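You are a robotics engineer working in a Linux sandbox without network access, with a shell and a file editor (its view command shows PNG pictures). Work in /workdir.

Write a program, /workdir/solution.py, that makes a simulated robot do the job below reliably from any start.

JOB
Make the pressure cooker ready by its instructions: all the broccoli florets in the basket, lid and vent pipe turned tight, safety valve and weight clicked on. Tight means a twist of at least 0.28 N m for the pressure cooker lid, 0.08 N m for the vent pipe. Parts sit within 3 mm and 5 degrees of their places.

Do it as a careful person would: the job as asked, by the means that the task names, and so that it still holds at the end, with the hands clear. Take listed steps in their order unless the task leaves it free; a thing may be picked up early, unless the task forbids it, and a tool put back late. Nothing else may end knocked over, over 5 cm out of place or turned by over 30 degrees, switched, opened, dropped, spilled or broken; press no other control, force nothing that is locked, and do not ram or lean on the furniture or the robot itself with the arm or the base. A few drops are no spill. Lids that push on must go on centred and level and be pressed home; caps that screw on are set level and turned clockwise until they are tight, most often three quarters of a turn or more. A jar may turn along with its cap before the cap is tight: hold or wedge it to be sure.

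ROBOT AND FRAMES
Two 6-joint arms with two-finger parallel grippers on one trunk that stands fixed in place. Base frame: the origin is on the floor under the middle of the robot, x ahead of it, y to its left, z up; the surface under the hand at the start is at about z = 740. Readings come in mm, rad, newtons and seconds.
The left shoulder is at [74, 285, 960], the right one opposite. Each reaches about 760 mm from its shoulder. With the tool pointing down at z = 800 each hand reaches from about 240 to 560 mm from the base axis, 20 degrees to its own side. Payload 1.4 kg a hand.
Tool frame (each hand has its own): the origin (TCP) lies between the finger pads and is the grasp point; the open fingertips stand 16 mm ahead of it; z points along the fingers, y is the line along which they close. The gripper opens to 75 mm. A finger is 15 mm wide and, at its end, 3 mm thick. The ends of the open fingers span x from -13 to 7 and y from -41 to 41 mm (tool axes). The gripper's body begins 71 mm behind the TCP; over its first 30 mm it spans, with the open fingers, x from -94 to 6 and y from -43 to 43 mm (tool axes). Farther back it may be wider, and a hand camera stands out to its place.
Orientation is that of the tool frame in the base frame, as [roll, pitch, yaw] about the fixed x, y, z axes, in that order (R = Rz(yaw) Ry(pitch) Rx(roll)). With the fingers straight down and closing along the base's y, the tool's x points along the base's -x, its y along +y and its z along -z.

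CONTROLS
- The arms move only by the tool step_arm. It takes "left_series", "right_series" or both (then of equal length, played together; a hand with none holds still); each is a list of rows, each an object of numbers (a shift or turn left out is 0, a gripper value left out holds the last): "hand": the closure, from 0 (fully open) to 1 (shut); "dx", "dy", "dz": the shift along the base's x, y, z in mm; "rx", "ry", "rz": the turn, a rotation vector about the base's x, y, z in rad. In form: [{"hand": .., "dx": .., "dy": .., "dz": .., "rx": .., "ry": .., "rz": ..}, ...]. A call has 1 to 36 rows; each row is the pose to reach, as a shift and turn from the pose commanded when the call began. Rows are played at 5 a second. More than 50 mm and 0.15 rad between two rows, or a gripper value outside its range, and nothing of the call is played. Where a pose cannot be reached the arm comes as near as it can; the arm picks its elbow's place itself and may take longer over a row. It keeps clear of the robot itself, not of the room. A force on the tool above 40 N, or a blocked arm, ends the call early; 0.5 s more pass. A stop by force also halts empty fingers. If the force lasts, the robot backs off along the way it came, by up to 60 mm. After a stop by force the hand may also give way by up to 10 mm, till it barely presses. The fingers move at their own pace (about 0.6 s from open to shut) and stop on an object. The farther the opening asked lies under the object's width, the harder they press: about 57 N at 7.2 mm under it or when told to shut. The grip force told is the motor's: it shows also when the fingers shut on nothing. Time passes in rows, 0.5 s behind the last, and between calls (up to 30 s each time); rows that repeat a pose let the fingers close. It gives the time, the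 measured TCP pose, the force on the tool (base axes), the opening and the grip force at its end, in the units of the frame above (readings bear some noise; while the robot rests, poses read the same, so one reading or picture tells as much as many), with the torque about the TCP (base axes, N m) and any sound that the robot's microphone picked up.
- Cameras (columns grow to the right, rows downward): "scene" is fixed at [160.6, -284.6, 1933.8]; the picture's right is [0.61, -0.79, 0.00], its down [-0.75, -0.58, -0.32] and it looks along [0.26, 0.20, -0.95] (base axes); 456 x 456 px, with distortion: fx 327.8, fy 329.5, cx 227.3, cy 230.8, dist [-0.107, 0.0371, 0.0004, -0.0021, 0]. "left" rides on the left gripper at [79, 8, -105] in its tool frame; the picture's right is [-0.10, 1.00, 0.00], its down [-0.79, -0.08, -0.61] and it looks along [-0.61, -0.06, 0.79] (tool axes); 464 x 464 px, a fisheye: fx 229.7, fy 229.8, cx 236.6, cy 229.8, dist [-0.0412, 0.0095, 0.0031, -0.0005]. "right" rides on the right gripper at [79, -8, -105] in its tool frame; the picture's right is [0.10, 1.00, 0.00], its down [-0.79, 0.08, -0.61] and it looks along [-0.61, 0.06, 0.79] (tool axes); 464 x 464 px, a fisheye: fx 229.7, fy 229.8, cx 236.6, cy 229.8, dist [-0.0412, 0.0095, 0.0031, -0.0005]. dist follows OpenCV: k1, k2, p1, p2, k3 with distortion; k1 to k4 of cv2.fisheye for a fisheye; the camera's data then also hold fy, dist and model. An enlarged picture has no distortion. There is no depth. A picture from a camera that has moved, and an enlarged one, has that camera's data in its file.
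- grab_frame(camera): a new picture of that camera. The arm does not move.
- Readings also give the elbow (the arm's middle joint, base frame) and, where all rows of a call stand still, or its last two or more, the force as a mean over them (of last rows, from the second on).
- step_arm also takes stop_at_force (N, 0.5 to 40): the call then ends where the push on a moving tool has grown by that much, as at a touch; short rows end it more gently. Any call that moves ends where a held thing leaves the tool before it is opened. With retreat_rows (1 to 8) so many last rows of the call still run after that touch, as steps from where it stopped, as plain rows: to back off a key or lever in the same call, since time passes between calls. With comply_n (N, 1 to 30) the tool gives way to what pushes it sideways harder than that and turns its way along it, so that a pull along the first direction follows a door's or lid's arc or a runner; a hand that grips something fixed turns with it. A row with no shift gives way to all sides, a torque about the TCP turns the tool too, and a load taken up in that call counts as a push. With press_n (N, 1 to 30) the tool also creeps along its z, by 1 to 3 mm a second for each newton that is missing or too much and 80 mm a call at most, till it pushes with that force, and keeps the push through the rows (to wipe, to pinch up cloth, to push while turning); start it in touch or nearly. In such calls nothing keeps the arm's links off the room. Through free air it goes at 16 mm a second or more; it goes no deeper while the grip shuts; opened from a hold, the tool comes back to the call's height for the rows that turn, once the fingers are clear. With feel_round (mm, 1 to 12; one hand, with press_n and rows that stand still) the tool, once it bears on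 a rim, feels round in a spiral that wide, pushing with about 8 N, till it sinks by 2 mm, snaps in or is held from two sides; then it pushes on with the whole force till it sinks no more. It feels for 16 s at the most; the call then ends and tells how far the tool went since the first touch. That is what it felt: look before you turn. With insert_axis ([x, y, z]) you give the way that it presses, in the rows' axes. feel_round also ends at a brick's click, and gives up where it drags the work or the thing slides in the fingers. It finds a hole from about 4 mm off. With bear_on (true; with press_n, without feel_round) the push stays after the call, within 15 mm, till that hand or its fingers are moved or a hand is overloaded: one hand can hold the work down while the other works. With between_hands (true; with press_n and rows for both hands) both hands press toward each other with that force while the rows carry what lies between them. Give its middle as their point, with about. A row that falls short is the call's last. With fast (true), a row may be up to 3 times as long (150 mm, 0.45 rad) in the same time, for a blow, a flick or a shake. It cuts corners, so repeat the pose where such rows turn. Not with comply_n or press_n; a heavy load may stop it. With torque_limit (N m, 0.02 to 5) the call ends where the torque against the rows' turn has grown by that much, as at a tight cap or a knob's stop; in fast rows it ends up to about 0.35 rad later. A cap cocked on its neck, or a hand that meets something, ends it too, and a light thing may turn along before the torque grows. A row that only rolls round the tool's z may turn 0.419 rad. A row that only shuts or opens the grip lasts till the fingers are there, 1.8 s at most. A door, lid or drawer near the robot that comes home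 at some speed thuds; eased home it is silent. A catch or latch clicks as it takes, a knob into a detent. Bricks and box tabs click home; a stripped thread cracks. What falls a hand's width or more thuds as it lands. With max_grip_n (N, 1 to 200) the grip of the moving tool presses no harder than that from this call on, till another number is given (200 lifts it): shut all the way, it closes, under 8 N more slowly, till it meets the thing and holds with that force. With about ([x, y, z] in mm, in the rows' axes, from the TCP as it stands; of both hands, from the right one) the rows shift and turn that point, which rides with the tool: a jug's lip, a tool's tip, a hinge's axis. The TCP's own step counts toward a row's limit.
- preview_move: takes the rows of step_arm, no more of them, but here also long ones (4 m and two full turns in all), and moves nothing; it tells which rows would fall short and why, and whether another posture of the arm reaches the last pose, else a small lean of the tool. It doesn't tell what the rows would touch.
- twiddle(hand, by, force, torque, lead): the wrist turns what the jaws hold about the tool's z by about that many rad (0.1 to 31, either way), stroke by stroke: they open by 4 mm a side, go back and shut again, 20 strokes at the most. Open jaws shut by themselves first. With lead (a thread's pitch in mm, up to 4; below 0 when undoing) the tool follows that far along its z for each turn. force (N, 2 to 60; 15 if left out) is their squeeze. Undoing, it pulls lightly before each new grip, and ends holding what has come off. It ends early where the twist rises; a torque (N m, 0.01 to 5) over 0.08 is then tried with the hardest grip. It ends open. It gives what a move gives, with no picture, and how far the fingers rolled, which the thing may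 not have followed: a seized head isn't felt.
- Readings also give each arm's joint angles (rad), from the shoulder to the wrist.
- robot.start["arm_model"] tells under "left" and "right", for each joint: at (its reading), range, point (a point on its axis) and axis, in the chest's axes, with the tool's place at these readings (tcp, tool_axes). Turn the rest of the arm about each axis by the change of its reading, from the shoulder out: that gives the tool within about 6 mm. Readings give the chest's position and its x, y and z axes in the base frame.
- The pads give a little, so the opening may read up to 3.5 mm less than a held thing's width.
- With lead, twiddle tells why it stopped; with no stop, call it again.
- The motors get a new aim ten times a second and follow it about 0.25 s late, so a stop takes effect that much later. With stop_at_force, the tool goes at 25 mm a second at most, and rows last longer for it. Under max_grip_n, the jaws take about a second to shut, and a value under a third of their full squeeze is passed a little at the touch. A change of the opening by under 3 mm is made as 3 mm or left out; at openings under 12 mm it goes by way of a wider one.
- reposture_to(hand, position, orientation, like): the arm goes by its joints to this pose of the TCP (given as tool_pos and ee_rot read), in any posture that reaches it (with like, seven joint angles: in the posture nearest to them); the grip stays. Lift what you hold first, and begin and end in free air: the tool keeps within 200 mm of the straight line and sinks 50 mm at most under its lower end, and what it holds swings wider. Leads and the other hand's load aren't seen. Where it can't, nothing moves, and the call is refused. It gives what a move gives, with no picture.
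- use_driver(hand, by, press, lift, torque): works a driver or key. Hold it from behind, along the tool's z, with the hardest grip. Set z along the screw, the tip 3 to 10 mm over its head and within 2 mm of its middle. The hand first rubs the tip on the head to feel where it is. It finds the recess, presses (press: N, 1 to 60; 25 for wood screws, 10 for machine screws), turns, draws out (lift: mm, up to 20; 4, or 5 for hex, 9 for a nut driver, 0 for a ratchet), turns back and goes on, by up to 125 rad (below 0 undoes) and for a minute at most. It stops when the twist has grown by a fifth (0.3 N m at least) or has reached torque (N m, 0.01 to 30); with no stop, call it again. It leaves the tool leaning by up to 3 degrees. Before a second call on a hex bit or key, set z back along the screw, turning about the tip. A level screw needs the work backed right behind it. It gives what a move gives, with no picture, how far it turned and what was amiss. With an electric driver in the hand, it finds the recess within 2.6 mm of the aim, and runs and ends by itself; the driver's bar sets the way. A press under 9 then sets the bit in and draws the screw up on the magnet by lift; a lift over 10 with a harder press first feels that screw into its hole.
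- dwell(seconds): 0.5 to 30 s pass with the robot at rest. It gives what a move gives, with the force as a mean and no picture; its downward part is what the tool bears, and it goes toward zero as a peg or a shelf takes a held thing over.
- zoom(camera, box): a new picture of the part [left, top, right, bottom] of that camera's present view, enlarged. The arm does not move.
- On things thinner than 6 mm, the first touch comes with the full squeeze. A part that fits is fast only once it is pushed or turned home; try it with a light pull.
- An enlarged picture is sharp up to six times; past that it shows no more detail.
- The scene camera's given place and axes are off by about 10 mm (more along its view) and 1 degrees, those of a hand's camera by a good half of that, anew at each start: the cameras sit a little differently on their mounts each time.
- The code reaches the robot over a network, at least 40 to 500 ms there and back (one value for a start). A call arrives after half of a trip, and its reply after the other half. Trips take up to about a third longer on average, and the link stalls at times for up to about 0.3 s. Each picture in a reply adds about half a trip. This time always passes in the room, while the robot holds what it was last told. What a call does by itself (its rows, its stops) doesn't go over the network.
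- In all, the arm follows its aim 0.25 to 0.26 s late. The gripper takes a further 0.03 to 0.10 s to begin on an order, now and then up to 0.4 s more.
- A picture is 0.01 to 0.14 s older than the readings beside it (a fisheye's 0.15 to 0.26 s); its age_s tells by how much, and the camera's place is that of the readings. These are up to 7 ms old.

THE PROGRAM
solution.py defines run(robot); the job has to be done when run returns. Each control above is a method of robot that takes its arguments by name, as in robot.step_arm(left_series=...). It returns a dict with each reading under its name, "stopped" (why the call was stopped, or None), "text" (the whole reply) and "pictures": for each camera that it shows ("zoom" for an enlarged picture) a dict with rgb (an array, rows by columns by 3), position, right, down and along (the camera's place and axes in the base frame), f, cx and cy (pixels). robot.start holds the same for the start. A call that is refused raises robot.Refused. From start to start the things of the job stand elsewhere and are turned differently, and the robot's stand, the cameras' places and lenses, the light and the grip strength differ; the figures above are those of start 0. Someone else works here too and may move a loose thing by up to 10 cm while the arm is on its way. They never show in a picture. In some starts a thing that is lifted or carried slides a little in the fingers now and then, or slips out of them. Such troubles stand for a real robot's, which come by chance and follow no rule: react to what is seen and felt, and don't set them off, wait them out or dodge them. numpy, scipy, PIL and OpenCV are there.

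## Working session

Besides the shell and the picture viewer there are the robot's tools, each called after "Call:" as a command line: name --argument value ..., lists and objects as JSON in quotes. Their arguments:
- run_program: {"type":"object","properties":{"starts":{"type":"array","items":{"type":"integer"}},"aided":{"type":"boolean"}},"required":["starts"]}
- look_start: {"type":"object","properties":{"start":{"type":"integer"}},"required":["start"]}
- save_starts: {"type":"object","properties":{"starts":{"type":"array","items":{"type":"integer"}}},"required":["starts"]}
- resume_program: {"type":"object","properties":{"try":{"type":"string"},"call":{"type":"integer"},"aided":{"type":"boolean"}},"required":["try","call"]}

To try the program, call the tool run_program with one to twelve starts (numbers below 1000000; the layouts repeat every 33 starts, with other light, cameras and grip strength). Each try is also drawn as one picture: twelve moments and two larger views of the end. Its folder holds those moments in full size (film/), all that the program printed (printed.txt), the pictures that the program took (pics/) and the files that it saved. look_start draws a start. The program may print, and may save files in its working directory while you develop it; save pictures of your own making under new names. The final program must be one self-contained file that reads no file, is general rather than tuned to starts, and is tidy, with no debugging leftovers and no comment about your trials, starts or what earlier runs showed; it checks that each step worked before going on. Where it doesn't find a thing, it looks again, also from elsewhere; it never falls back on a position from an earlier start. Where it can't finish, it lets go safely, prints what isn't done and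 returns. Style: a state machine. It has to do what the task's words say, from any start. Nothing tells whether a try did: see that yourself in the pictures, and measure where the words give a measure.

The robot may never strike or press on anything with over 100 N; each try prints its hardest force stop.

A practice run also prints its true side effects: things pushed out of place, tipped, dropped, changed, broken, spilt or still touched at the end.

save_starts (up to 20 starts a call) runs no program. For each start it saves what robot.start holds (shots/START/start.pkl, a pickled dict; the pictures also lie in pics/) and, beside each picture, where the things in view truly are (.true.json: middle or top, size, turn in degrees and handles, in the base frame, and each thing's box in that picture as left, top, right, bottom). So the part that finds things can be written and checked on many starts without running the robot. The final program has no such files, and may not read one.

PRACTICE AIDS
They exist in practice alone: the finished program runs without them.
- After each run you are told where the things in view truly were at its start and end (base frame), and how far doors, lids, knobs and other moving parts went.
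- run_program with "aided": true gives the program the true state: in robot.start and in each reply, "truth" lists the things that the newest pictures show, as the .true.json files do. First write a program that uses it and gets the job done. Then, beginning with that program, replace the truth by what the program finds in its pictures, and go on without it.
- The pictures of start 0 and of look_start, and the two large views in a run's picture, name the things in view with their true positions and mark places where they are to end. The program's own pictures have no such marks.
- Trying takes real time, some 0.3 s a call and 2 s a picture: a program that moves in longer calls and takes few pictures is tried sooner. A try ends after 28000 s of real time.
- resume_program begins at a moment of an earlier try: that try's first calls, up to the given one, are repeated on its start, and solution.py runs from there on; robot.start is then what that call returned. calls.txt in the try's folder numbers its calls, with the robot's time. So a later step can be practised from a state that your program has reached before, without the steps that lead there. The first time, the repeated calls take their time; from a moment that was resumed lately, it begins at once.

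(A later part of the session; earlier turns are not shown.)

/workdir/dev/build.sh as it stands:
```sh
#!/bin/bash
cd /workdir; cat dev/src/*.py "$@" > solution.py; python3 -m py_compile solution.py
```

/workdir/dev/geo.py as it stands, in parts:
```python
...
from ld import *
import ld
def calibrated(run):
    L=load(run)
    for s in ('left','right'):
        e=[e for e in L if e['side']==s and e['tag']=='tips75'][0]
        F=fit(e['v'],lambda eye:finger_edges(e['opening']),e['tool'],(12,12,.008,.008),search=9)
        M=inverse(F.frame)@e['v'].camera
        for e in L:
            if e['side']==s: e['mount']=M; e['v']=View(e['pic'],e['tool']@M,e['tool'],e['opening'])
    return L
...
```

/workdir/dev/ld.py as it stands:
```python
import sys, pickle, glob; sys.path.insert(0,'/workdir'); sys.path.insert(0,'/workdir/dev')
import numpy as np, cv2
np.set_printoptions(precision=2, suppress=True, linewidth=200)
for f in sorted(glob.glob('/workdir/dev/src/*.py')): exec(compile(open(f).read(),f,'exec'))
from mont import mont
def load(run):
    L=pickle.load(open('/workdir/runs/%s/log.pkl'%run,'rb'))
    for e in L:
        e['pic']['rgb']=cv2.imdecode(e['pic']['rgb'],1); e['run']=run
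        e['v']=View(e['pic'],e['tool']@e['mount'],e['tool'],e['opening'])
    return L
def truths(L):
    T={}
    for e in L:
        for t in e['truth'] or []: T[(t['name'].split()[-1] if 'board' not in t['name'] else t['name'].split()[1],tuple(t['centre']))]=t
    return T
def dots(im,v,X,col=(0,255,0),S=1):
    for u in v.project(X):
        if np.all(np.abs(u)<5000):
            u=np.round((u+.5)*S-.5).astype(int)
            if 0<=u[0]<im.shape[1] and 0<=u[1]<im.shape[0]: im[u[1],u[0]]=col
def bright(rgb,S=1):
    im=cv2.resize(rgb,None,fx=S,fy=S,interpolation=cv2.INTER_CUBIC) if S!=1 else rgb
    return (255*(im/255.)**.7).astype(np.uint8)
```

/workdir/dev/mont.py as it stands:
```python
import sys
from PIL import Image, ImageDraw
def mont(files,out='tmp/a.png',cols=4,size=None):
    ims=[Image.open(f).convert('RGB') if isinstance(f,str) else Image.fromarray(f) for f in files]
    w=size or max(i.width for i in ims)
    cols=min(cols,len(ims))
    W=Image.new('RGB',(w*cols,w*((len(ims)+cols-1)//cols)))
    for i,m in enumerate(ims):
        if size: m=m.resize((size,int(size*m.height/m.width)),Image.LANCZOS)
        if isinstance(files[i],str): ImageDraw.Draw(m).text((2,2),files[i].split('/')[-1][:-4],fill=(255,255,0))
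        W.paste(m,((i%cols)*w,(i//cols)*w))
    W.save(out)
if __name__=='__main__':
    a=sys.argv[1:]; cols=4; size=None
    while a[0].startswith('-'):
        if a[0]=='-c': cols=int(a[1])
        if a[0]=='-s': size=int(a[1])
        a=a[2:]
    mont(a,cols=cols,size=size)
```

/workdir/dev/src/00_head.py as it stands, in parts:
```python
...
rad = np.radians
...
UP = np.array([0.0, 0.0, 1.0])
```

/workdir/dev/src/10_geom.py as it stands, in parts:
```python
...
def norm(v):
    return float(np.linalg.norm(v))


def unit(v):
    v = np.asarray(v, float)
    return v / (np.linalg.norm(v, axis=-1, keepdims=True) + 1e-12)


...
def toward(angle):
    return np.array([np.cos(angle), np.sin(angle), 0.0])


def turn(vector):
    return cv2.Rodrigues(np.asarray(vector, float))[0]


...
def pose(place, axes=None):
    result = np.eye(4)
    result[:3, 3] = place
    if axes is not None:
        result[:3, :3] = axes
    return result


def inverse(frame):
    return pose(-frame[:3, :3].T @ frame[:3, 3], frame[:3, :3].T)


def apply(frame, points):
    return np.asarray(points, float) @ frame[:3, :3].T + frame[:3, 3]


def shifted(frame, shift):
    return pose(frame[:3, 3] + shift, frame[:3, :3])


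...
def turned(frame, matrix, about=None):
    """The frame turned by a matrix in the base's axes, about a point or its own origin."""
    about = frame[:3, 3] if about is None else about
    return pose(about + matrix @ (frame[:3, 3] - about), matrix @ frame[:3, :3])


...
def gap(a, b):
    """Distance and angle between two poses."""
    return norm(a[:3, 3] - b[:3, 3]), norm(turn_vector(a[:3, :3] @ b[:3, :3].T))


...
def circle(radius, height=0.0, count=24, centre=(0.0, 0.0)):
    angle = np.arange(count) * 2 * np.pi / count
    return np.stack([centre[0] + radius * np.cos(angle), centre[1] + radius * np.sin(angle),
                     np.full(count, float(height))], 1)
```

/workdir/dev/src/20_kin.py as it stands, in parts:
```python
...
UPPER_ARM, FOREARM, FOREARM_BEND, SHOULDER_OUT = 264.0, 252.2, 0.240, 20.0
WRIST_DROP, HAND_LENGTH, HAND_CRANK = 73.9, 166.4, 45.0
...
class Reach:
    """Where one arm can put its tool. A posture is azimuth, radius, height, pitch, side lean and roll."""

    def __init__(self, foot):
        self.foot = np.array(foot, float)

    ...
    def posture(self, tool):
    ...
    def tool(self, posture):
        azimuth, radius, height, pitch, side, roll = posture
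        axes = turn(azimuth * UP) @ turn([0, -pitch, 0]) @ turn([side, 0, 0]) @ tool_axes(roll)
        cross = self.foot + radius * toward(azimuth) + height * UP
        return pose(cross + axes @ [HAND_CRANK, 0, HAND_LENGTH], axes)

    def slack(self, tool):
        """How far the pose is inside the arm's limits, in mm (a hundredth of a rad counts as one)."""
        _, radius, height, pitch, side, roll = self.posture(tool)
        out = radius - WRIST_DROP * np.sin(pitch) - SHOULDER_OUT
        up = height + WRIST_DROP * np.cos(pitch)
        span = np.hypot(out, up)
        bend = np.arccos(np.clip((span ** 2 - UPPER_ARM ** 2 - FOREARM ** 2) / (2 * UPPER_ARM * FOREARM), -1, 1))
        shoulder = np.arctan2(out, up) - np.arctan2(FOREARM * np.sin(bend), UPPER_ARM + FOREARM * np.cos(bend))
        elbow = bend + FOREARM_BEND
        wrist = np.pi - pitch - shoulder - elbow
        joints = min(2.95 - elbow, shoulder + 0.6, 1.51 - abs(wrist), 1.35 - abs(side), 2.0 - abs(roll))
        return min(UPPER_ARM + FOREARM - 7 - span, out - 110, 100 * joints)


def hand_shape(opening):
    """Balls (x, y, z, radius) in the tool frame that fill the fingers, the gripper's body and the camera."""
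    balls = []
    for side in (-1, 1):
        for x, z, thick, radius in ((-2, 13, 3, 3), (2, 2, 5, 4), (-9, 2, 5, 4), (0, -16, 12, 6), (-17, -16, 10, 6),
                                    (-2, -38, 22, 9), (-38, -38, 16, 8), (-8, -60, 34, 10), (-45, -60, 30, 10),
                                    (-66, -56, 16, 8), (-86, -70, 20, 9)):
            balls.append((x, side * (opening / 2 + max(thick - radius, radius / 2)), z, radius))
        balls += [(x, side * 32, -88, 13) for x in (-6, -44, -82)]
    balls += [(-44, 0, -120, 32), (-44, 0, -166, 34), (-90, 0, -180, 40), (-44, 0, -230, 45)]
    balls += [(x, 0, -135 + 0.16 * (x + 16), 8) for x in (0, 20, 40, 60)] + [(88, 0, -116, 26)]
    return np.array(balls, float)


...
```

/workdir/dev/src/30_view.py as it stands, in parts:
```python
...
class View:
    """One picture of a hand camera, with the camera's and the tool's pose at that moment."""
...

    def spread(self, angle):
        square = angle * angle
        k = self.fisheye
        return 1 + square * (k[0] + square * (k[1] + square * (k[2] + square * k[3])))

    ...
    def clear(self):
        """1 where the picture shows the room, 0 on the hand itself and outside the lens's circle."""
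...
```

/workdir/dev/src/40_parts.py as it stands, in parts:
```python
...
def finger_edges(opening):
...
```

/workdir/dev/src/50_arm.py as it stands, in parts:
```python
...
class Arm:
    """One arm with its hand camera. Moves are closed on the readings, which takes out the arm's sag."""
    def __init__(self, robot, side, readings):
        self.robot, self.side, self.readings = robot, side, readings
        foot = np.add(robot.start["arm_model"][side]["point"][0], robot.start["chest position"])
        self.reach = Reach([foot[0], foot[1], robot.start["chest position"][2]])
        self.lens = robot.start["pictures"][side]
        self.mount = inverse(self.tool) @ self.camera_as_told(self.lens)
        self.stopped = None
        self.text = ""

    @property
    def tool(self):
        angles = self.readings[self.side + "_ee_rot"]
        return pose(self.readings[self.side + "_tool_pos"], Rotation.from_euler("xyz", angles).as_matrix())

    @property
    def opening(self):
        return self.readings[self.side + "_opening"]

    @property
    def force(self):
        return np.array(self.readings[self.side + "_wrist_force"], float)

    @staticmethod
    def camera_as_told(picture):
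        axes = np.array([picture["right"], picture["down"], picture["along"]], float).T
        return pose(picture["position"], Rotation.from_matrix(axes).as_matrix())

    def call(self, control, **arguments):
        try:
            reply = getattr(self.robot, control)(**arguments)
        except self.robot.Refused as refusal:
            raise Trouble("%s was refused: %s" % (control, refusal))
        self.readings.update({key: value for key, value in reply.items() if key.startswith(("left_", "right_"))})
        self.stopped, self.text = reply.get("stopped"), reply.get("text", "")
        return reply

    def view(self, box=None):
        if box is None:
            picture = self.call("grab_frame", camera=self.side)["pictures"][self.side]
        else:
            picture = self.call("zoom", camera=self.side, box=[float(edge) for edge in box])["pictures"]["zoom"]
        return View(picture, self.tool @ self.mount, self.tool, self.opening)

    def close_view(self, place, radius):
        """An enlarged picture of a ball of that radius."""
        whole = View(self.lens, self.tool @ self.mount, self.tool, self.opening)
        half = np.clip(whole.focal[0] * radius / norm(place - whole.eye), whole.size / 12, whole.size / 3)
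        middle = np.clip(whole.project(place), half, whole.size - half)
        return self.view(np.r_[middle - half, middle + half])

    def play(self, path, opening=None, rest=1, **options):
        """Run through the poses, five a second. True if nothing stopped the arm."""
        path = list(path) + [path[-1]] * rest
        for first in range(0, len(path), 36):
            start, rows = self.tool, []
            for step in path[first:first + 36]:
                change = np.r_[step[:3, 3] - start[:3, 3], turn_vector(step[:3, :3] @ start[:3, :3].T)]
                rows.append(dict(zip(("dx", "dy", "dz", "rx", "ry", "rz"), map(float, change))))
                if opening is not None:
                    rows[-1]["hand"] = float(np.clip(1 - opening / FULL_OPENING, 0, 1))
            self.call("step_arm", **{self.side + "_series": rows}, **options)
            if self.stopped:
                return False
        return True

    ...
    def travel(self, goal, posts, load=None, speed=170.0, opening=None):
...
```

View /workdir/tmp/a.png

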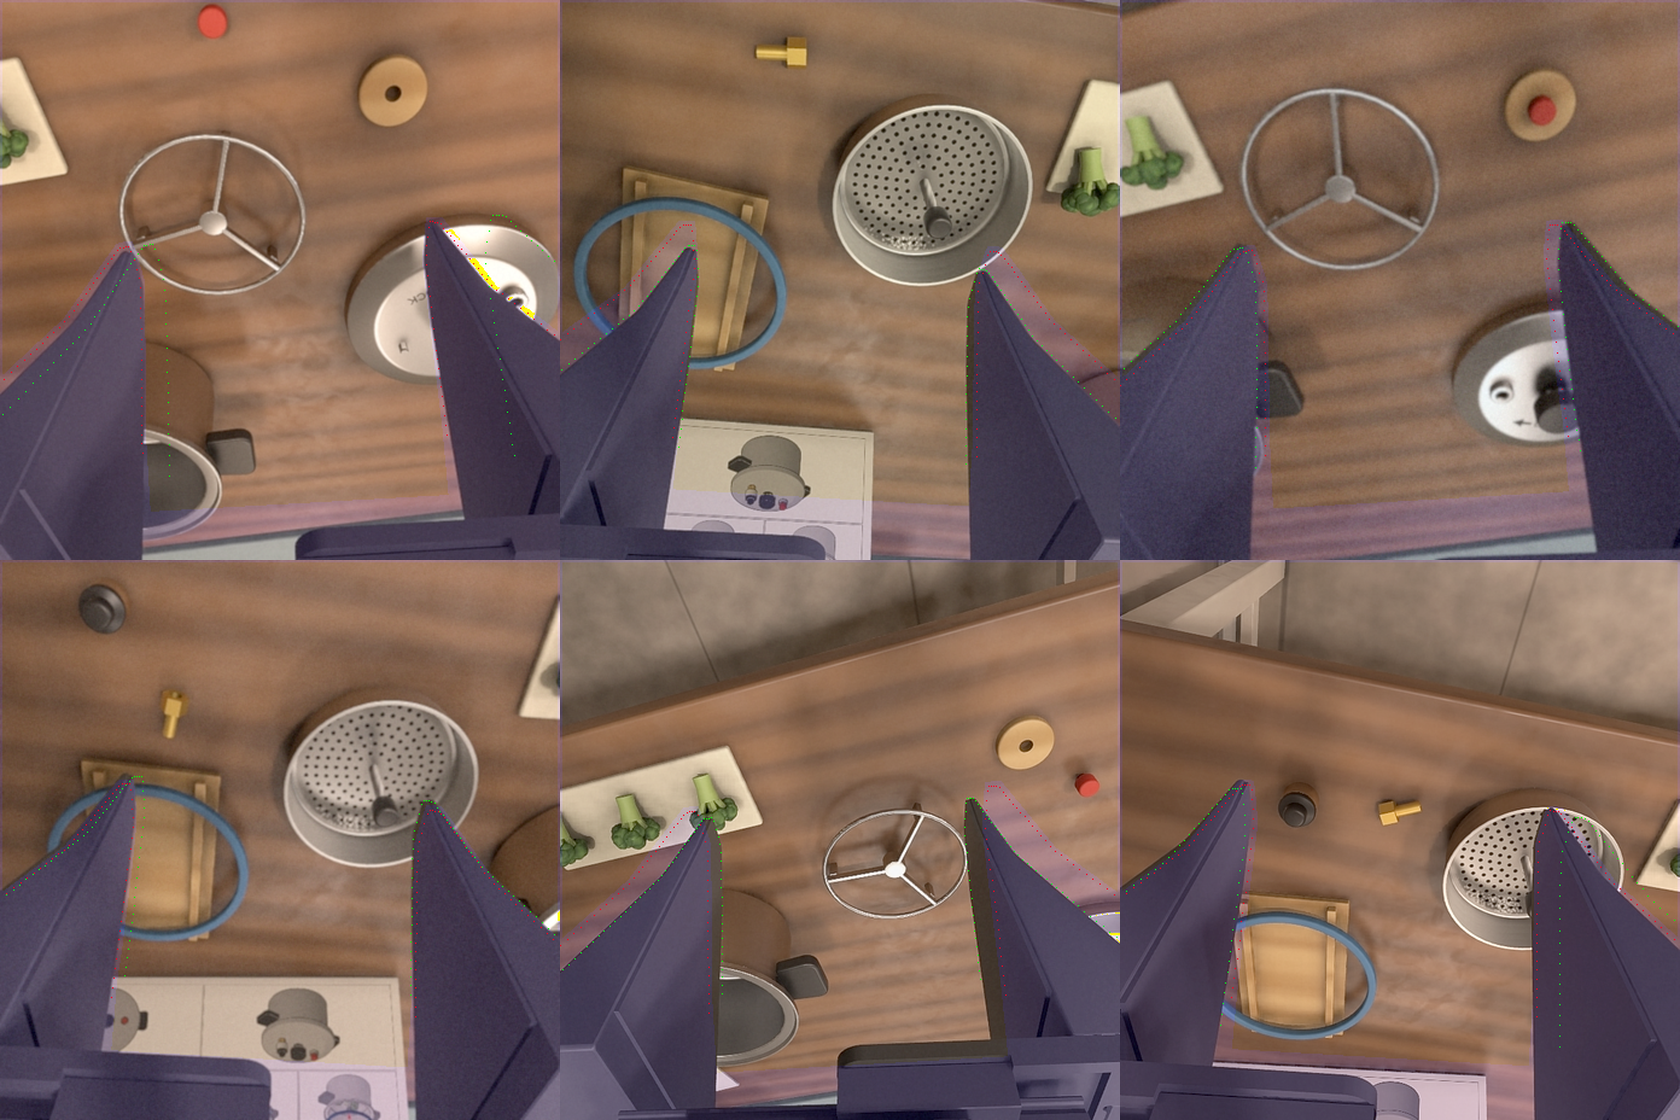

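```bash
cd /workdir && python3 - <<'E'
p='dev/geo.py'; s=open(p).read()
s=s.replace("        F=fit(e['v'],lambda eye:finger_edges","        e['v'].clear=np.pad(np.ones((e['v'].size-6,)*2,np.uint8),3)\n        F=fit(e['v'],lambda eye:finger_edges")
s=s.replace("        M=inverse(F.frame)","        if VERB: print('cal',s,round(F.score,2),(inverse(e['tool'])@F.frame)[:3,3])\n        M=inverse(F.frame)")
s=s.replace("import ld\n","import ld\nVERB=1\n")
open(p,'w').write(s)
E
python3 tmp/t4.py | grep -v survey | grep -v "^007"
cat > tmp/t6.py <<'E'
import sys; sys.path.insert(0,'dev')
from ld import *
OBS=pickle.load(open('tmp/obs.pkl','rb'))
def joints(reach,tool):
    az,r,h,pitch,side,roll=reach.posture(tool)
    out=r-WRIST_DROP*np.sin(pitch)-SHOULDER_OUT; up=h+WRIST_DROP*np.cos(pitch); span=np.hypot(out,up)
    bend=np.arccos(np.clip((span**2-UPPER_ARM**2-FOREARM**2)/(2*UPPER_ARM*FOREARM),-1,1))
    sh=np.arctan2(out,up)-np.arctan2(FOREARM*np.sin(bend),UPPER_ARM+FOREARM*np.cos(bend))
    u=toward(az); w=toward(az+np.pi/2); S=reach.foot+SHOULDER_OUT*u; El=S+UPPER_ARM*(np.sin(sh)*u+np.cos(sh)*UP); W=S+out*u+up*UP
    C=reach.foot+r*u+h*UP
    return [(reach.foot,UP),(S,w),(El,w),(W,w),(C,np.cos(pitch)*u+np.sin(pitch)*UP),(C,tool[:3,2])]
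for key,O in OBS.items():
    reach=Reach([60,300 if key[1]=='left' else -300,960])
    A=[];b=[];Wt=[]
    for o in O:
        J=joints(reach,o['tool']); T=o['tool']; cols=[]
        def col(pt,ax): return np.r_[np.cross(ax,o['p']-pt),np.cross(ax,UP)[:2]]
        cols+=[col(*j) for j in J]                                   #0-5 joints
        cols+=[col(o['eye'],T[:3,k]) for k in range(3)]              #6-8 tool rot
        cols+=[np.r_[T[:3,k],0,0] for k in range(3)]                 #9-11 tool shift
        cols+=[col(reach.foot,np.eye(3)[k]) for k in range(2)]       #12-13 base tilt
        cols+=[np.r_[np.eye(3)[k],0,0] for k in range(3)]            #14-16 base shift
        u=toward(reach.posture(T)[0]); cm=apply(T,[-40,0,-120])
        cols+=[col(*J[k])*((cm-J[k][0])@u/300) for k in (1,2,3)]     #17-19 sag
        A.append(np.array(cols).T); b.append(np.r_[o['true']-o['p'],-o['ax'][:2]])
        d=norm(o['p']-o['eye']); big=o['n'] not in('valve','weight')
        s=unit(o['p']-o['eye']); Wm=np.zeros((5,5)); Wm[:3,:3]=(np.eye(3)-np.outer(s,s))/(1+d/300)+np.outer(s,s)/(1+(d/150)**2); Wm[3,3]=Wm[4,4]=1/(.01*(1+d/300)) if big else 1/.05
        Wt.append(Wm)
    sig=np.r_[[.03]*6,[.01]*3,[2]*3,[.01]*2,[4]*3,[.02]*3]
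    print(key,len(O))
    for name,idx in (('none',[]),('joints',range(6)),('+toolrot',range(9)),('+toolshift',range(12)),('+base',range(17)),('all',range(20))):
        idx=list(idx); AA=np.vstack([w@a[:,idx] for a,w in zip(A,Wt)]); bb=np.concatenate([w@x for x,w in zip(b,Wt)])
        x=np.linalg.solve(AA.T@AA+np.diag(1/sig[idx]**2),AA.T@bb) if idx else np.zeros(0)
        r=np.array([y-a[:,idx]@x for a,y in zip(A,b)]); near=np.array([o['tag']!='survey' for o in O])
        X=np.zeros(20); X[idx]=x; X[sig<1]*=57.3
        print('  %-10s chi %.2f near'%(name,np.sqrt(np.mean((bb-AA@x)**2))),np.sqrt((r[near]**2).mean(0))*[1,1,1,57,57],'far',np.sqrt((r[~near]**2).mean(0))[:3],X[:len(idx)].round(1) if name in('joints','all') else '')
E
python3 tmp/t6.py
```

```text
cal left 0.66 [-1.78  0.07  1.24]
cal right 0.74 [-8.65 -0.29  3.41]
left valve valve 0.81 1.0 [-3.05 -2.21 -3.21] [0.89 1.23] 0.05s 
left valve valve 0.81 1.0 [-1.85 -2.75 -5.  ] [1.82 0.7 ] 0.06s 
left trivet trivet 0.74 0.9 [-2.59  0.24 -3.7 ] [0.81 0.51] 0.10s 
left trivet trivet 0.57 0.84 [-2.06 -1.18 -4.93] [0.83 1.33] 0.14s 
left lid lid 0.71 1.0 [-0.54 -0.8  -4.4 ] [1.37 0.65] 0.09s 
left lid lid 0.68 0.95 [ 0.28 -0.49 -3.61] [1.53 0.37] 0.12s 
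left pot pot 0.64 1.0 [ 1.46  3.35 -3.44] [0.63 0.55] 0.13s 
left pot pot 0.67 0.87 [-0.79 -1.94 -6.12] [1.12 1.37] 0.10s 
left basket basket 0.67 1.0 [ 1.48  0.6  -1.54] [1.35 0.73] 0.09s 
right basket basket 0.68 0.96 [ 1.77 -1.62 -4.56] [-0.16  1.22] 0.07s 
right basket basket 0.68 0.87 [ 3.1   2.82 -3.87] [-0.69  0.75] 0.10s 
right ring ring 0.83 0.7 [-2.26  0.46 -1.5 ] [0.15 1.4 ] 0.07s 
right ring ring 0.82 0.75 [ 0.06  2.27 -0.44] [-0.3   1.38] 0.09s 
right weight weight 0.56 1.0 [-2.22 -4.26 -6.79] [0.82 1.76] 0.10s 
right weight weight 0.56 1.0 [ 1.05 -0.84 -4.42] [0.55 0.72] 0.09s 
cal left 0.58 [ 4.68  1.04 -6.59]
cal right 0.57 [-0.06 -0.42  4.57]
left valve valve 0.8 1.0 [ 0.86 -0.55 -6.14] [0.38 0.  ] 0.06s 
left valve valve 0.78 1.0 [ 0.85 -0.29 -5.4 ] [-0.34  0.18] 0.06s 
left trivet trivet 0.72 0.91 [-2.07 -0.5  -3.59] [ 0.23 -0.17] 0.11s 
left trivet trivet 0.63 0.85 [ 0.61 -0.38 -3.51] [ 0.06 -0.38] 0.16s 
left lid lid 0.64 0.89 [ 3.53 -3.91 -1.24] [0.43 2.44] 0.11s 
left pot pot 0.59 0.98 [-2.17 -2.37  0.32] [0.66 2.79] 0.14s 
left pot pot 0.65 0.36 [1.57 6.19 0.77] [0.16 1.3 ] 0.10s X
left basket basket 0.59 1.0 [-5.15 -7.8   1.92] [1.71 3.  ] 0.12s 
right basket basket 0.58 0.92 [-1.07 -0.5  -4.53] [ 0.44 -0.2 ] 0.07s 
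right basket basket 0.63 0.87 [ 2.8   4.34 -5.67] [ 0.48 -0.4 ] 0.11s 
right ring ring 0.8 0.68 [-2.74  7.56 -2.44] [0.75 0.03] 0.07s 
right ring ring 0.73 0.83 [-5.43 11.78 -1.72] [ 1.05 -0.62] 0.11s 
right weight weight 0.53 1.0 [-1.61 -1.75 -6.57] [-0.11  0.24] 0.10s 
right weight weight 0.53 1.0 [ 3.96  1.84 -7.74] [ 0.08 -1.42] 0.10s 
cal left 0.77 [-12.34  -2.35  15.48]
cal right 0.69 [ 0.06 -1.18  1.22]
left valve valve 0.81 1.0 [-4.58 -5.16 -2.24] [0.73 2.75] 0.06s 
left valve valve 0.77 1.0 [ 0.01 -0.57  0.19] [1.06 0.8 ] 0.06s 
left trivet trivet 0.72 0.96 [-6.2  -0.18 -4.25] [2.86 2.05] 0.09s 
left trivet trivet 0.64 0.9 [-2.78  0.08 -8.07] [2.5  2.43] 0.13s 
left pot pot 0.63 1.0 [ -3.14   4.62 -12.59] [4.5 2.9] 0.13s 
left pot pot 0.62 0.89 [ -3.56  14.65 -16.16] [4.27 1.48] 0.09s 
left basket basket 0.72 1.0 [ -5.02   9.49 -12.53] [5.59 1.15] 0.10s 
right basket basket 0.73 0.92 [ 3.14  9.1  -3.57] [-1.05 -1.85] 0.07s 
right basket basket 0.79 0.86 [ 0.4   8.83 -5.15] [-1.25 -2.44] 0.11s 
right ring ring 0.83 0.73 [4.   0.08 5.86] [-2.9  -1.16] 0.07s 
right ring ring 0.8 0.66 [2.15 0.45 4.16] [-2.76 -1.63] 0.09s 
right weight weight 0.61 1.0 [ 5.96 -1.23 -7.79] [-3.28 -1.12] 0.10s 
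right weight weight 0.58 1.0 [ 3.01  1.31 -7.55] [-2.48 -1.96] 0.10s 
('007_start0', 'left') 25
  none       chi 2.18 near [1.79 1.83 4.18 1.2  0.9 ] far [10.89  9.38  9.27] 
  joints     chi 0.76 near [2.4  1.31 1.59 0.58 0.63] far [2.51 2.48 5.27] [-0.4 -0.2 -0.5 -0.   1.3 -1.7]
  +toolrot   chi 0.63 near [1.85 1.18 1.21 0.75 0.69] far [2.36 2.21 4.19] 
  +toolshift chi 0.50 near [0.87 0.69 0.78 0.57 0.74] far [2.15 2.17 3.61] 
  +base      chi 0.42 near [0.54 0.77 0.5  0.46 0.54] far [2.09 2.06 2.56] 
  all        chi 0.40 near [0.55 0.72 0.47 0.49 0.48] far [1.91 2.07 2.48] [-0.5  0.3  0.1 -1.   1.7 -1.5  0.3 -0.2 -0.2  0.8  0.2 -1.5  0.  -0.7 -3.  -0.5  2.1  0.3 -0.1  1. ]
('007_start0', 'right') 21
  none       chi 2.22 near [1.99 2.41 4.16 0.51 1.25] far [10.95  5.05 11.92] 
  joints     chi 0.63 near [1.23 1.86 1.86 0.22 0.36] far [3.75 2.35 3.44] [-0.7 -0.1 -0.8  1.1  1.4  1.4]
  +toolrot   chi 0.59 near [1.06 1.44 1.73 0.38 0.34] far [3.66 2.42 3.56] 
  +toolshift chi 0.57 near [1.23 1.4  1.78 0.38 0.31] far [3.4  2.44 3.64] 
  +base      chi 0.42 near [1.01 0.62 1.99 0.27 0.38] far [2.5  2.26 3.31] 
  all        chi 0.40 near [0.9  0.63 2.04 0.25 0.36] far [2.26 2.28 3.44] [-0.6 -0.1 -0.3  0.5  1.3  1.4 -0.3 -0.1  0.   0.3  0.7 -1.1 -0.3 -0.4  1.5 -1.2  2.   0.4  0.2  0.7]
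('007_start8', 'left') 24
  none       chi 3.23 near [2.67 3.43 3.73 0.74 1.8 ] far [19.23 13.9   8.7 ] 
  joints     chi 0.87 near [2.62 2.32 2.8  0.35 0.77] far [3.51 4.06 4.71] [-0.2  0.3 -1.   0.6  0.1  3.9]
  +toolrot   chi 0.70 near [1.87 1.71 1.78 0.44 0.91] far [3.32 3.97 4.22] 
  +toolshift chi 0.63 near [1.66 1.25 1.41 0.44 0.82] far [3.05 3.9  4.08] 
  +base      chi 0.49 near [0.48 1.12 0.84 0.46 0.67] far [2.29 3.64 3.24] 
  all        chi 0.46 near [0.48 1.03 1.01 0.48 0.5 ] far [2.26 3.72 3.4 ] [-0.  -0.4  0.2 -0.4  0.2  3.7 -0.  -0.1  0.3  0.   0.7 -1.7  0.1 -0.5 -0.1 -3.6  3.2  0.7  0.   0.8]
('007_start8', 'right') 18
  none       chi 4.49 near [3.27 6.08 5.24 0.59 0.66] far [26.55 17.07 11.75] 
  joints     chi 0.80 near [1.54 1.55 2.87 0.4  0.52] far [5.57 3.37 4.46] [-0.3 -0.4 -0.2  0.2 -0.4  6.3]
  +toolrot   chi 0.78 near [1.25 1.75 2.65 0.38 0.58] far [5.43 3.41 4.54] 
  +toolshift chi 0.68 near [1.09 1.13 2.04 0.43 0.58] far [4.96 3.4  4.99] 
  +base      chi 0.55 near [0.76 0.8  2.09 0.45 0.58] far [4.17 3.09 4.85] 
  all        chi 0.53 near [0.93 0.79 1.99 0.44 0.56] far [3.93 3.02 4.94] [ 0.1 -0.2  0.8 -1.  -0.6  6.1 -0.3 -0.2  0.6  0.8  0.6 -1.9 -0.2 -0.4  1.8 -2.1  4.7  0.4  0.1  0.8]
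('007_start11', 'left') 20
  none       chi 4.13 near [4.05 7.1  9.75 3.48 2.07] far [14.62 11.72 21.47] 
  joints     chi 1.55 near [7.36 1.37 2.55 0.9  0.84] far [ 6.71  4.83 10.21] [-1.4 -0.  -1.3 -0.9  2.   2.7]
  +toolrot   chi 1.23 near [4.79 2.27 3.29 1.04 1.51] far [6.78 4.33 7.63] 
  +toolshift chi 1.10 near [3.64 1.71 3.53 1.02 1.66] far [6.14 4.62 5.94] 
  +base      chi 0.51 near [1.   1.   1.2  0.62 1.07] far [4.2  1.9  4.41] 
  all        chi 0.51 near [1.03 0.94 1.26 0.54 0.92] far [3.96 2.24 3.99] [-1.1 -0.3 -1.1 -1.9  2.4  2.9 -0.3 -0.2  0.3  0.6  0.3 -1.5 -0.5 -0.2 -9.9 -2.   2.7  0.6 -0.2  0.4]
('007_start11', 'right') 19
  none       chi 3.14 near [3.54 5.23 5.9  2.42 1.74] far [ 6.55 14.13 18.39] 
  joints     chi 1.07 near [4.36 2.72 3.02 0.52 0.42] far [6.82 5.16 6.62] [ 0.5  1.2 -2.9  3.9 -1.9  0.7]
  +toolrot   chi 1.05 near [3.69 2.77 3.2  0.57 0.41] far [6.99 5.05 6.03] 
  +toolshift chi 1.02 near [3.37 2.93 3.07 0.48 0.4 ] far [6.69 5.23 5.95] 
  +base      chi 0.52 near [0.68 0.84 2.7  0.42 0.39] far [3.09 1.71 3.02] 
  all        chi 0.45 near [0.79 0.8  2.08 0.41 0.39] far [2.92 1.75 3.46] [ 0.5 -0.8 -0.1  1.9 -1.8  0.7  0.1  0.1  0.1  0.8 -0.1 -1.1  0.2 -0.5 11.   1.8  2.4  0.7  1.1  0.5]
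```

```bash
cd /workdir
cat > dev/plot.py <<'E'
import sys,json,glob; sys.path.insert(0,'dev')
from ld import *
def things(k):
    T={}
    for f in glob.glob('/workdir/shots/%d/pics/*.true.json'%k):
        for t in json.load(open(f))['things']: T[(t['name'],tuple(t['centre']))]=t
    return list(T.values())
SC=.36
def P(x,y): return (int((700-y)*SC),int((1000-x)*SC))
def draw(k):
    im=np.full((int(850*SC),int(1400*SC),3),255,np.uint8)
    for y in (300,-300):
        for r in (300,410,520): cv2.circle(im,P(60,y),int(r*SC),(220,220,255),1)
    for t in things(k):
        n=t['name'].split()[-1]; c=t['centre']; s=t['size']; col={'pot':(0,0,0),'lid':(120,120,120),'ring':(0,0,255),'floret':(0,160,0),'valve':(255,0,0),'pipe':(200,150,0),'basket':(150,0,150),'trivet':(0,150,150)}.get(n,(90,60,0))
        if n in('board','leaflet','pot','pipe'):
            sx,sy=(s[0],s[1]) if n=='board' else (244,50) if n=='pot' else (17,32) if n=='pipe' else s[:2]
            b=cv2.boxPoints(((c[0],c[1]),(sx,sy),t['yaw'])); cv2.polylines(im,[np.array([P(*p) for p in b])],True,col,1)
        if n not in('board','leaflet','pipe'): cv2.circle(im,P(*c[:2]),int(s[1]/2*SC),col,1 if s[1]>60 else -1)
        if n=='floret' or n=='pipe': cv2.putText(im,'%d/%d'%(t['yaw'],t['tilt']),P(c[0]-45,c[1]+30),0,.3,(0,0,0))
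    cv2.putText(im,str(k),(5,20),0,.7,(0,0,0)); return im
if __name__=='__main__':
    ims=[draw(k) for k in range(12)]
    cv2.imwrite('tmp/a.png',np.vstack([np.hstack(ims[i:i+3]) for i in range(0,12,3)])[...,::-1])
E
python3 dev/plot.py
```

```text
(no output)
```

View /workdir/tmp/a.png

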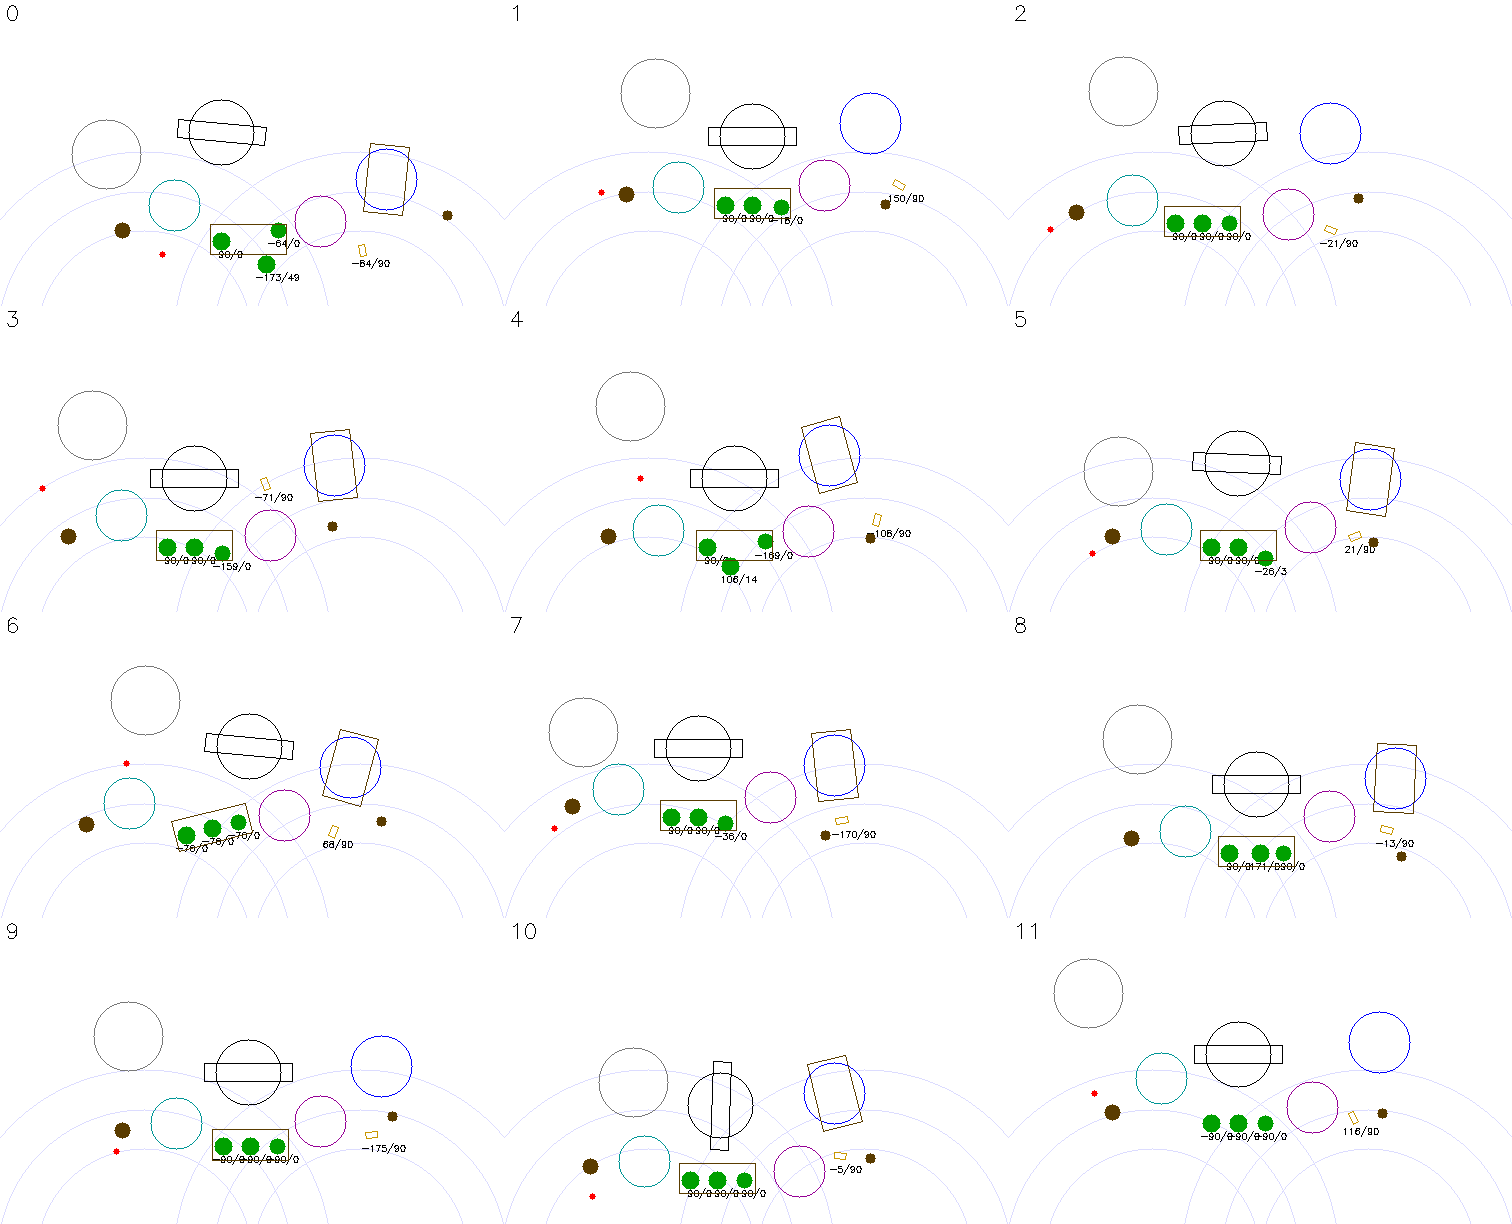

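```bash
cd /workdir && python3 - <<'E'
p='dev/src/20_kin.py'; s=open(p).read()
a=s.index("    def slack(self, tool):"); b=s.index("def hand_shape")
s=s[:a]+'''    @staticmethod
    def fold(radius, height, pitch):
        """The wrist's place out from and over the shoulder, the upper arm's angle and the elbow's bend."""
        out = radius - WRIST_DROP * np.sin(pitch) - SHOULDER_OUT
        up = height + WRIST_DROP * np.cos(pitch)
        cosine = (out ** 2 + up ** 2 - UPPER_ARM ** 2 - FOREARM ** 2) / (2 * UPPER_ARM * FOREARM)
        bend = np.arccos(min(max(cosine, -1.0), 1.0))
        shoulder = np.arctan2(out, up) - np.arctan2(FOREARM * np.sin(bend), UPPER_ARM + FOREARM * np.cos(bend))
        return out, up, shoulder, bend

    def joints(self, tool):
        """A point on each joint's axis, and the axis."""
        azimuth, radius, height, pitch, _, _ = self.posture(tool)
        out, up, shoulder, _ = self.fold(radius, height, pitch)
        ahead, across = toward(azimuth), toward(azimuth + np.pi / 2)
        root = self.foot + SHOULDER_OUT * ahead
        cross = self.foot + radius * ahead + height * UP
        return [(self.foot, UP), (root, across),
                (root + UPPER_ARM * (np.sin(shoulder) * ahead + np.cos(shoulder) * UP), across),
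                (root + out * ahead + up * UP, across),
                (cross, np.cos(pitch) * ahead + np.sin(pitch) * UP), (cross, tool[:3, 2])]

    def slack(self, tool):
        """How far the pose is inside the arm's limits, in mm (a hundredth of a rad counts as one)."""
        _, radius, height, pitch, side, roll = self.posture(tool)
        out, up, shoulder, bend = self.fold(radius, height, pitch)
        elbow = bend + FOREARM_BEND
        wrist = np.pi - pitch - shoulder - elbow
        joints = min(2.95 - elbow, shoulder + 0.6, 1.51 - abs(wrist), 1.35 - abs(side), 1.96 - abs(roll))
        return min(UPPER_ARM + FOREARM - 7 - np.hypot(out, up), out - 110, 100 * joints)


'''+s[b:]
open(p,'w').write(s)

p='dev/src/30_view.py'; s=open(p).read()
a=s.index("    def __init__"); b=s.index("    def spread")
s=s[:a]+'''    def __init__(self, picture, arm):
        self.rgb = np.asarray(picture["rgb"])
        self.size = self.rgb.shape[0]
        self.focal = np.array([picture["f"], picture.get("fy", picture["f"])], float)
        self.centre = np.array([picture["cx"], picture["cy"]], float)
        self.fisheye = np.array(picture["dist"], float) if picture.get("model") == "fisheye" else None
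        self.arm, self.reading, self.opening = arm, arm.reading, arm.opening
        self.aim()

    def aim(self):
        """Take the poses from the arm's present calibration."""
        self.tool = self.arm.actual(self.reading)
        self.camera = self.tool @ pose(np.zeros(3), turn(self.arm.errors[11:])) @ self.arm.mount
        self.eye = self.camera[:3, 3]

'''+s[b:]
open(p,'w').write(s)

p='dev/src/50_arm.py'; s=open(p).read()
s=s.replace('''        self.mount = inverse(self.tool) @ self.camera_as_told(self.lens)
''','''        self.mount = inverse(self.reading) @ self.camera_as_told(self.lens)
        self.errors = np.zeros(14)
''')
a=s.index("    @property\n    def tool"); b=s.index("    @property\n    def opening")
s=s[:a]+'''    @property
    def reading(self):
        angles = self.readings[self.side + "_ee_rot"]
        return pose(self.readings[self.side + "_tool_pos"], Rotation.from_euler("xyz", angles).as_matrix())

    @property
    def tool(self):
        return self.actual(self.reading)

    def hinges(self, reading):
        """The axes of the first eight errors: the foot's two tilts and the six joints' offsets."""
        return [(self.reach.foot, axis) for axis in np.eye(3)[:2]] + self.reach.joints(reading)

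    def actual(self, reading):
        """Where the tool is when it is read there. Errors 8 to 10 shift the foot, the last three turn the camera."""
        tool = reading
        for (point, axis), error in zip(self.hinges(reading)[::-1], self.errors[7::-1]):
            tool = turned(tool, turn(error * axis), point)
        return shifted(tool, self.errors[8:11])

    def as_read(self, tool):
        reading = tool
        for _ in range(3):
            reading = reading @ inverse(self.actual(reading)) @ tool
        return reading

'''+s[b:]
s=s.replace("return View(picture, self.tool @ self.mount, self.tool, self.opening)","return View(picture, self)")
s=s.replace("whole = View(self.lens, self.tool @ self.mount, self.tool, self.opening)","whole = View(self.lens, self)")
s=s.replace("        path = list(path) + [path[-1]] * rest\n","        path = [self.as_read(step) for step in path]\n        path += path[-1:] * rest\n")
s=s.replace("start, rows = self.tool, []","start, rows = self.reading, []")
s=s.replace('''    def play(self''','''    def finger_view(self):
        return self.close_view(apply(self.tool, [0, 0, 5]), 60)

    def calibrate_camera(self, views):
        """Place the camera on the hand by the fingers' outline, which stays sharp in a blend of pictures."""
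        view = views[0]
        view.rgb = np.mean([one.rgb for one in views], 0)
        view.clear = np.pad(np.ones((view.size - 6,) * 2, np.uint8), 3)
        fingers = finger_edges(np.mean([one.opening for one in views]))
        found = fit(view, lambda eye: fingers, view.tool, (14, 14, 0.008, 0.008), search=10)
        if found.score > 0.45:
            self.mount = inverse(found.frame) @ view.camera
        return found.score > 0.45

    def play(self''')
open(p,'w').write(s)
E
cat > dev/dbg.py <<'E'


# ---- development only
import pickle, time
np.set_printoptions(precision=2, suppress=True, linewidth=200)
LOG = []
TAG = ['']
TRUTH = {}
_call = Arm.call
def _logged_call(self, control, **arguments):
    reply = _call(self, control, **arguments)
    if 'pictures' in reply and len(reply['pictures']):
        p = dict(list(reply['pictures'].values())[0])
        ok, jpg = cv2.imencode('.png', p['rgb'])
        p['rgb'] = jpg
        for t in reply.get('truth') or []:
            TRUTH[t['name']] = t
        LOG.append(dict(tag=TAG[0], side=self.side, pic=p, tool=self.reading, mount=self.mount.copy(), errors=self.errors.copy(), opening=self.opening, t=reply.get('t'),
                        q=self.readings.get(self.side + '_joint angles'), truth=reply.get('truth')))
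    return reply
Arm.call = _logged_call
def save_log():
    pickle.dump(LOG, open('log.pkl', 'wb'))
def scene_truth(robot):
    return robot.grab_frame(camera='scene').get('truth')
E
python3 - <<'E'
p='/workdir/dev/ld.py'; s=open(p).read()
a=s.index("def load"); b=s.index("def truths")
s=s[:a]+'''class FakeArm(Arm):
    reading=None; opening=None
    def __init__(self,side,mount,errors=None):
        self.side=side; self.reach=Reach([60,300 if side=='left' else -300,960]); self.mount=mount; self.errors=np.zeros(14) if errors is None else errors
def load(run,shared=False):
    L=pickle.load(open('/workdir/runs/%s/log.pkl'%run,'rb')); arms={}
    for e in L:
        if 'pic' not in e: continue
        e['pic']['rgb']=cv2.imdecode(e['pic']['rgb'],1); e['run']=run
        a=arms.setdefault(e['side'],FakeArm(e['side'],e['mount'])) if shared else FakeArm(e['side'],e['mount'],e.get('errors'))
        a.reading=e['tool']; a.opening=e['opening']; e['arm']=a
        e['v']=View(e['pic'],a)
    return L
'''+s[b:]
open(p,'w').write(s)
E
cat > dev/e6.py <<'E'
LOOKOUTS = {"left": [(-35, 300, 250, 8, 0, 0), (-12, 320, 240, 28, 0, 0), (22, 310, 240, 20, 0, 0), (18, 330, 230, 0, 0, -65), (-20, 330, 230, 0, 0, 60)],
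            "right": [(40, 300, 250, 8, 0, 0), (18, 320, 240, 28, 0, 0), (-4, 300, 240, 12, 0, 0), (15, 330, 230, 0, 0, -60), (5, 330, 230, 0, 0, 60)]}
def run(robot):
    R=dict(robot.start); arms={s:Arm(robot,s,R) for s in ('left','right')}
    print({s:(arms[s].tool[:3,3],arms[s].reach.foot) for s in arms})
    posts=np.array([[520,50,250,860.]])
    def park(a):
        a.travel(a.reach.tool([rad(45 if a.side=='left' else -5),250,220,rad(5),0,0]),posts)
    try:
        park(arms['right'])
        for s in arms:
            a=arms[s]
            for az,rr,hh,pt,sd,rl in LOOKOUTS[s]:
                g=a.reach.tool([rad(az),rr,hh,rad(pt),rad(sd),rad(rl)])
                a.travel(g,posts,opening=75)
                if gap(a.tool,g)[0]>4: print('short',s,az,gap(a.tool,g),a.reach.slack(g))
                TAG[0]='survey'; a.view(); TAG[0]='tips'; a.finger_view()
            park(a)
    finally:
        save_log()
E
dev/build.sh dev/dbg.py dev/e6.py && python3 -c "
import sys; sys.path.insert(0,'dev')
from ld import *
exec(open('dev/e6.py').read())
r=Reach([60,300,960])
for s in LOOKOUTS:
  for az,rr,hh,pt,sd,rl in LOOKOUTS[s]:
    g=r.tool([rad(az),rr,hh,rad(pt),rad(sd),rad(rl)]); print(g[:3,3],r.slack(g))
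"
```

```text
[ 288.21  140.2  1038.96] 7.718181219033227
[ 410.56  225.49 1031.95] 50.15003341346906
[ 360.99  421.61 1028.24] 34.49477166489201
[ 343.16  434.89 1023.6 ] -0.9675734569763117
[ 335.63  158.21 1023.6 ] -0.9675734569763339
[ 273.42  479.08 1038.96] 7.718181219033227
[ 400.85  410.75 1031.95] 50.15003341346902
[ 349.87  279.73 1027.88] 19.37288689943193
[ 346.94  417.23 1023.6 ] -0.9675734569763561
[ 369.73  287.98 1023.6 ] -0.9675734569763339
```

```bash
cd /workdir && sed -i 's/330, 230, 0, 0/330, 220, 3, 0/g' dev/e6.py && dev/build.sh dev/dbg.py dev/e6.py
```

```text
(no output)
```

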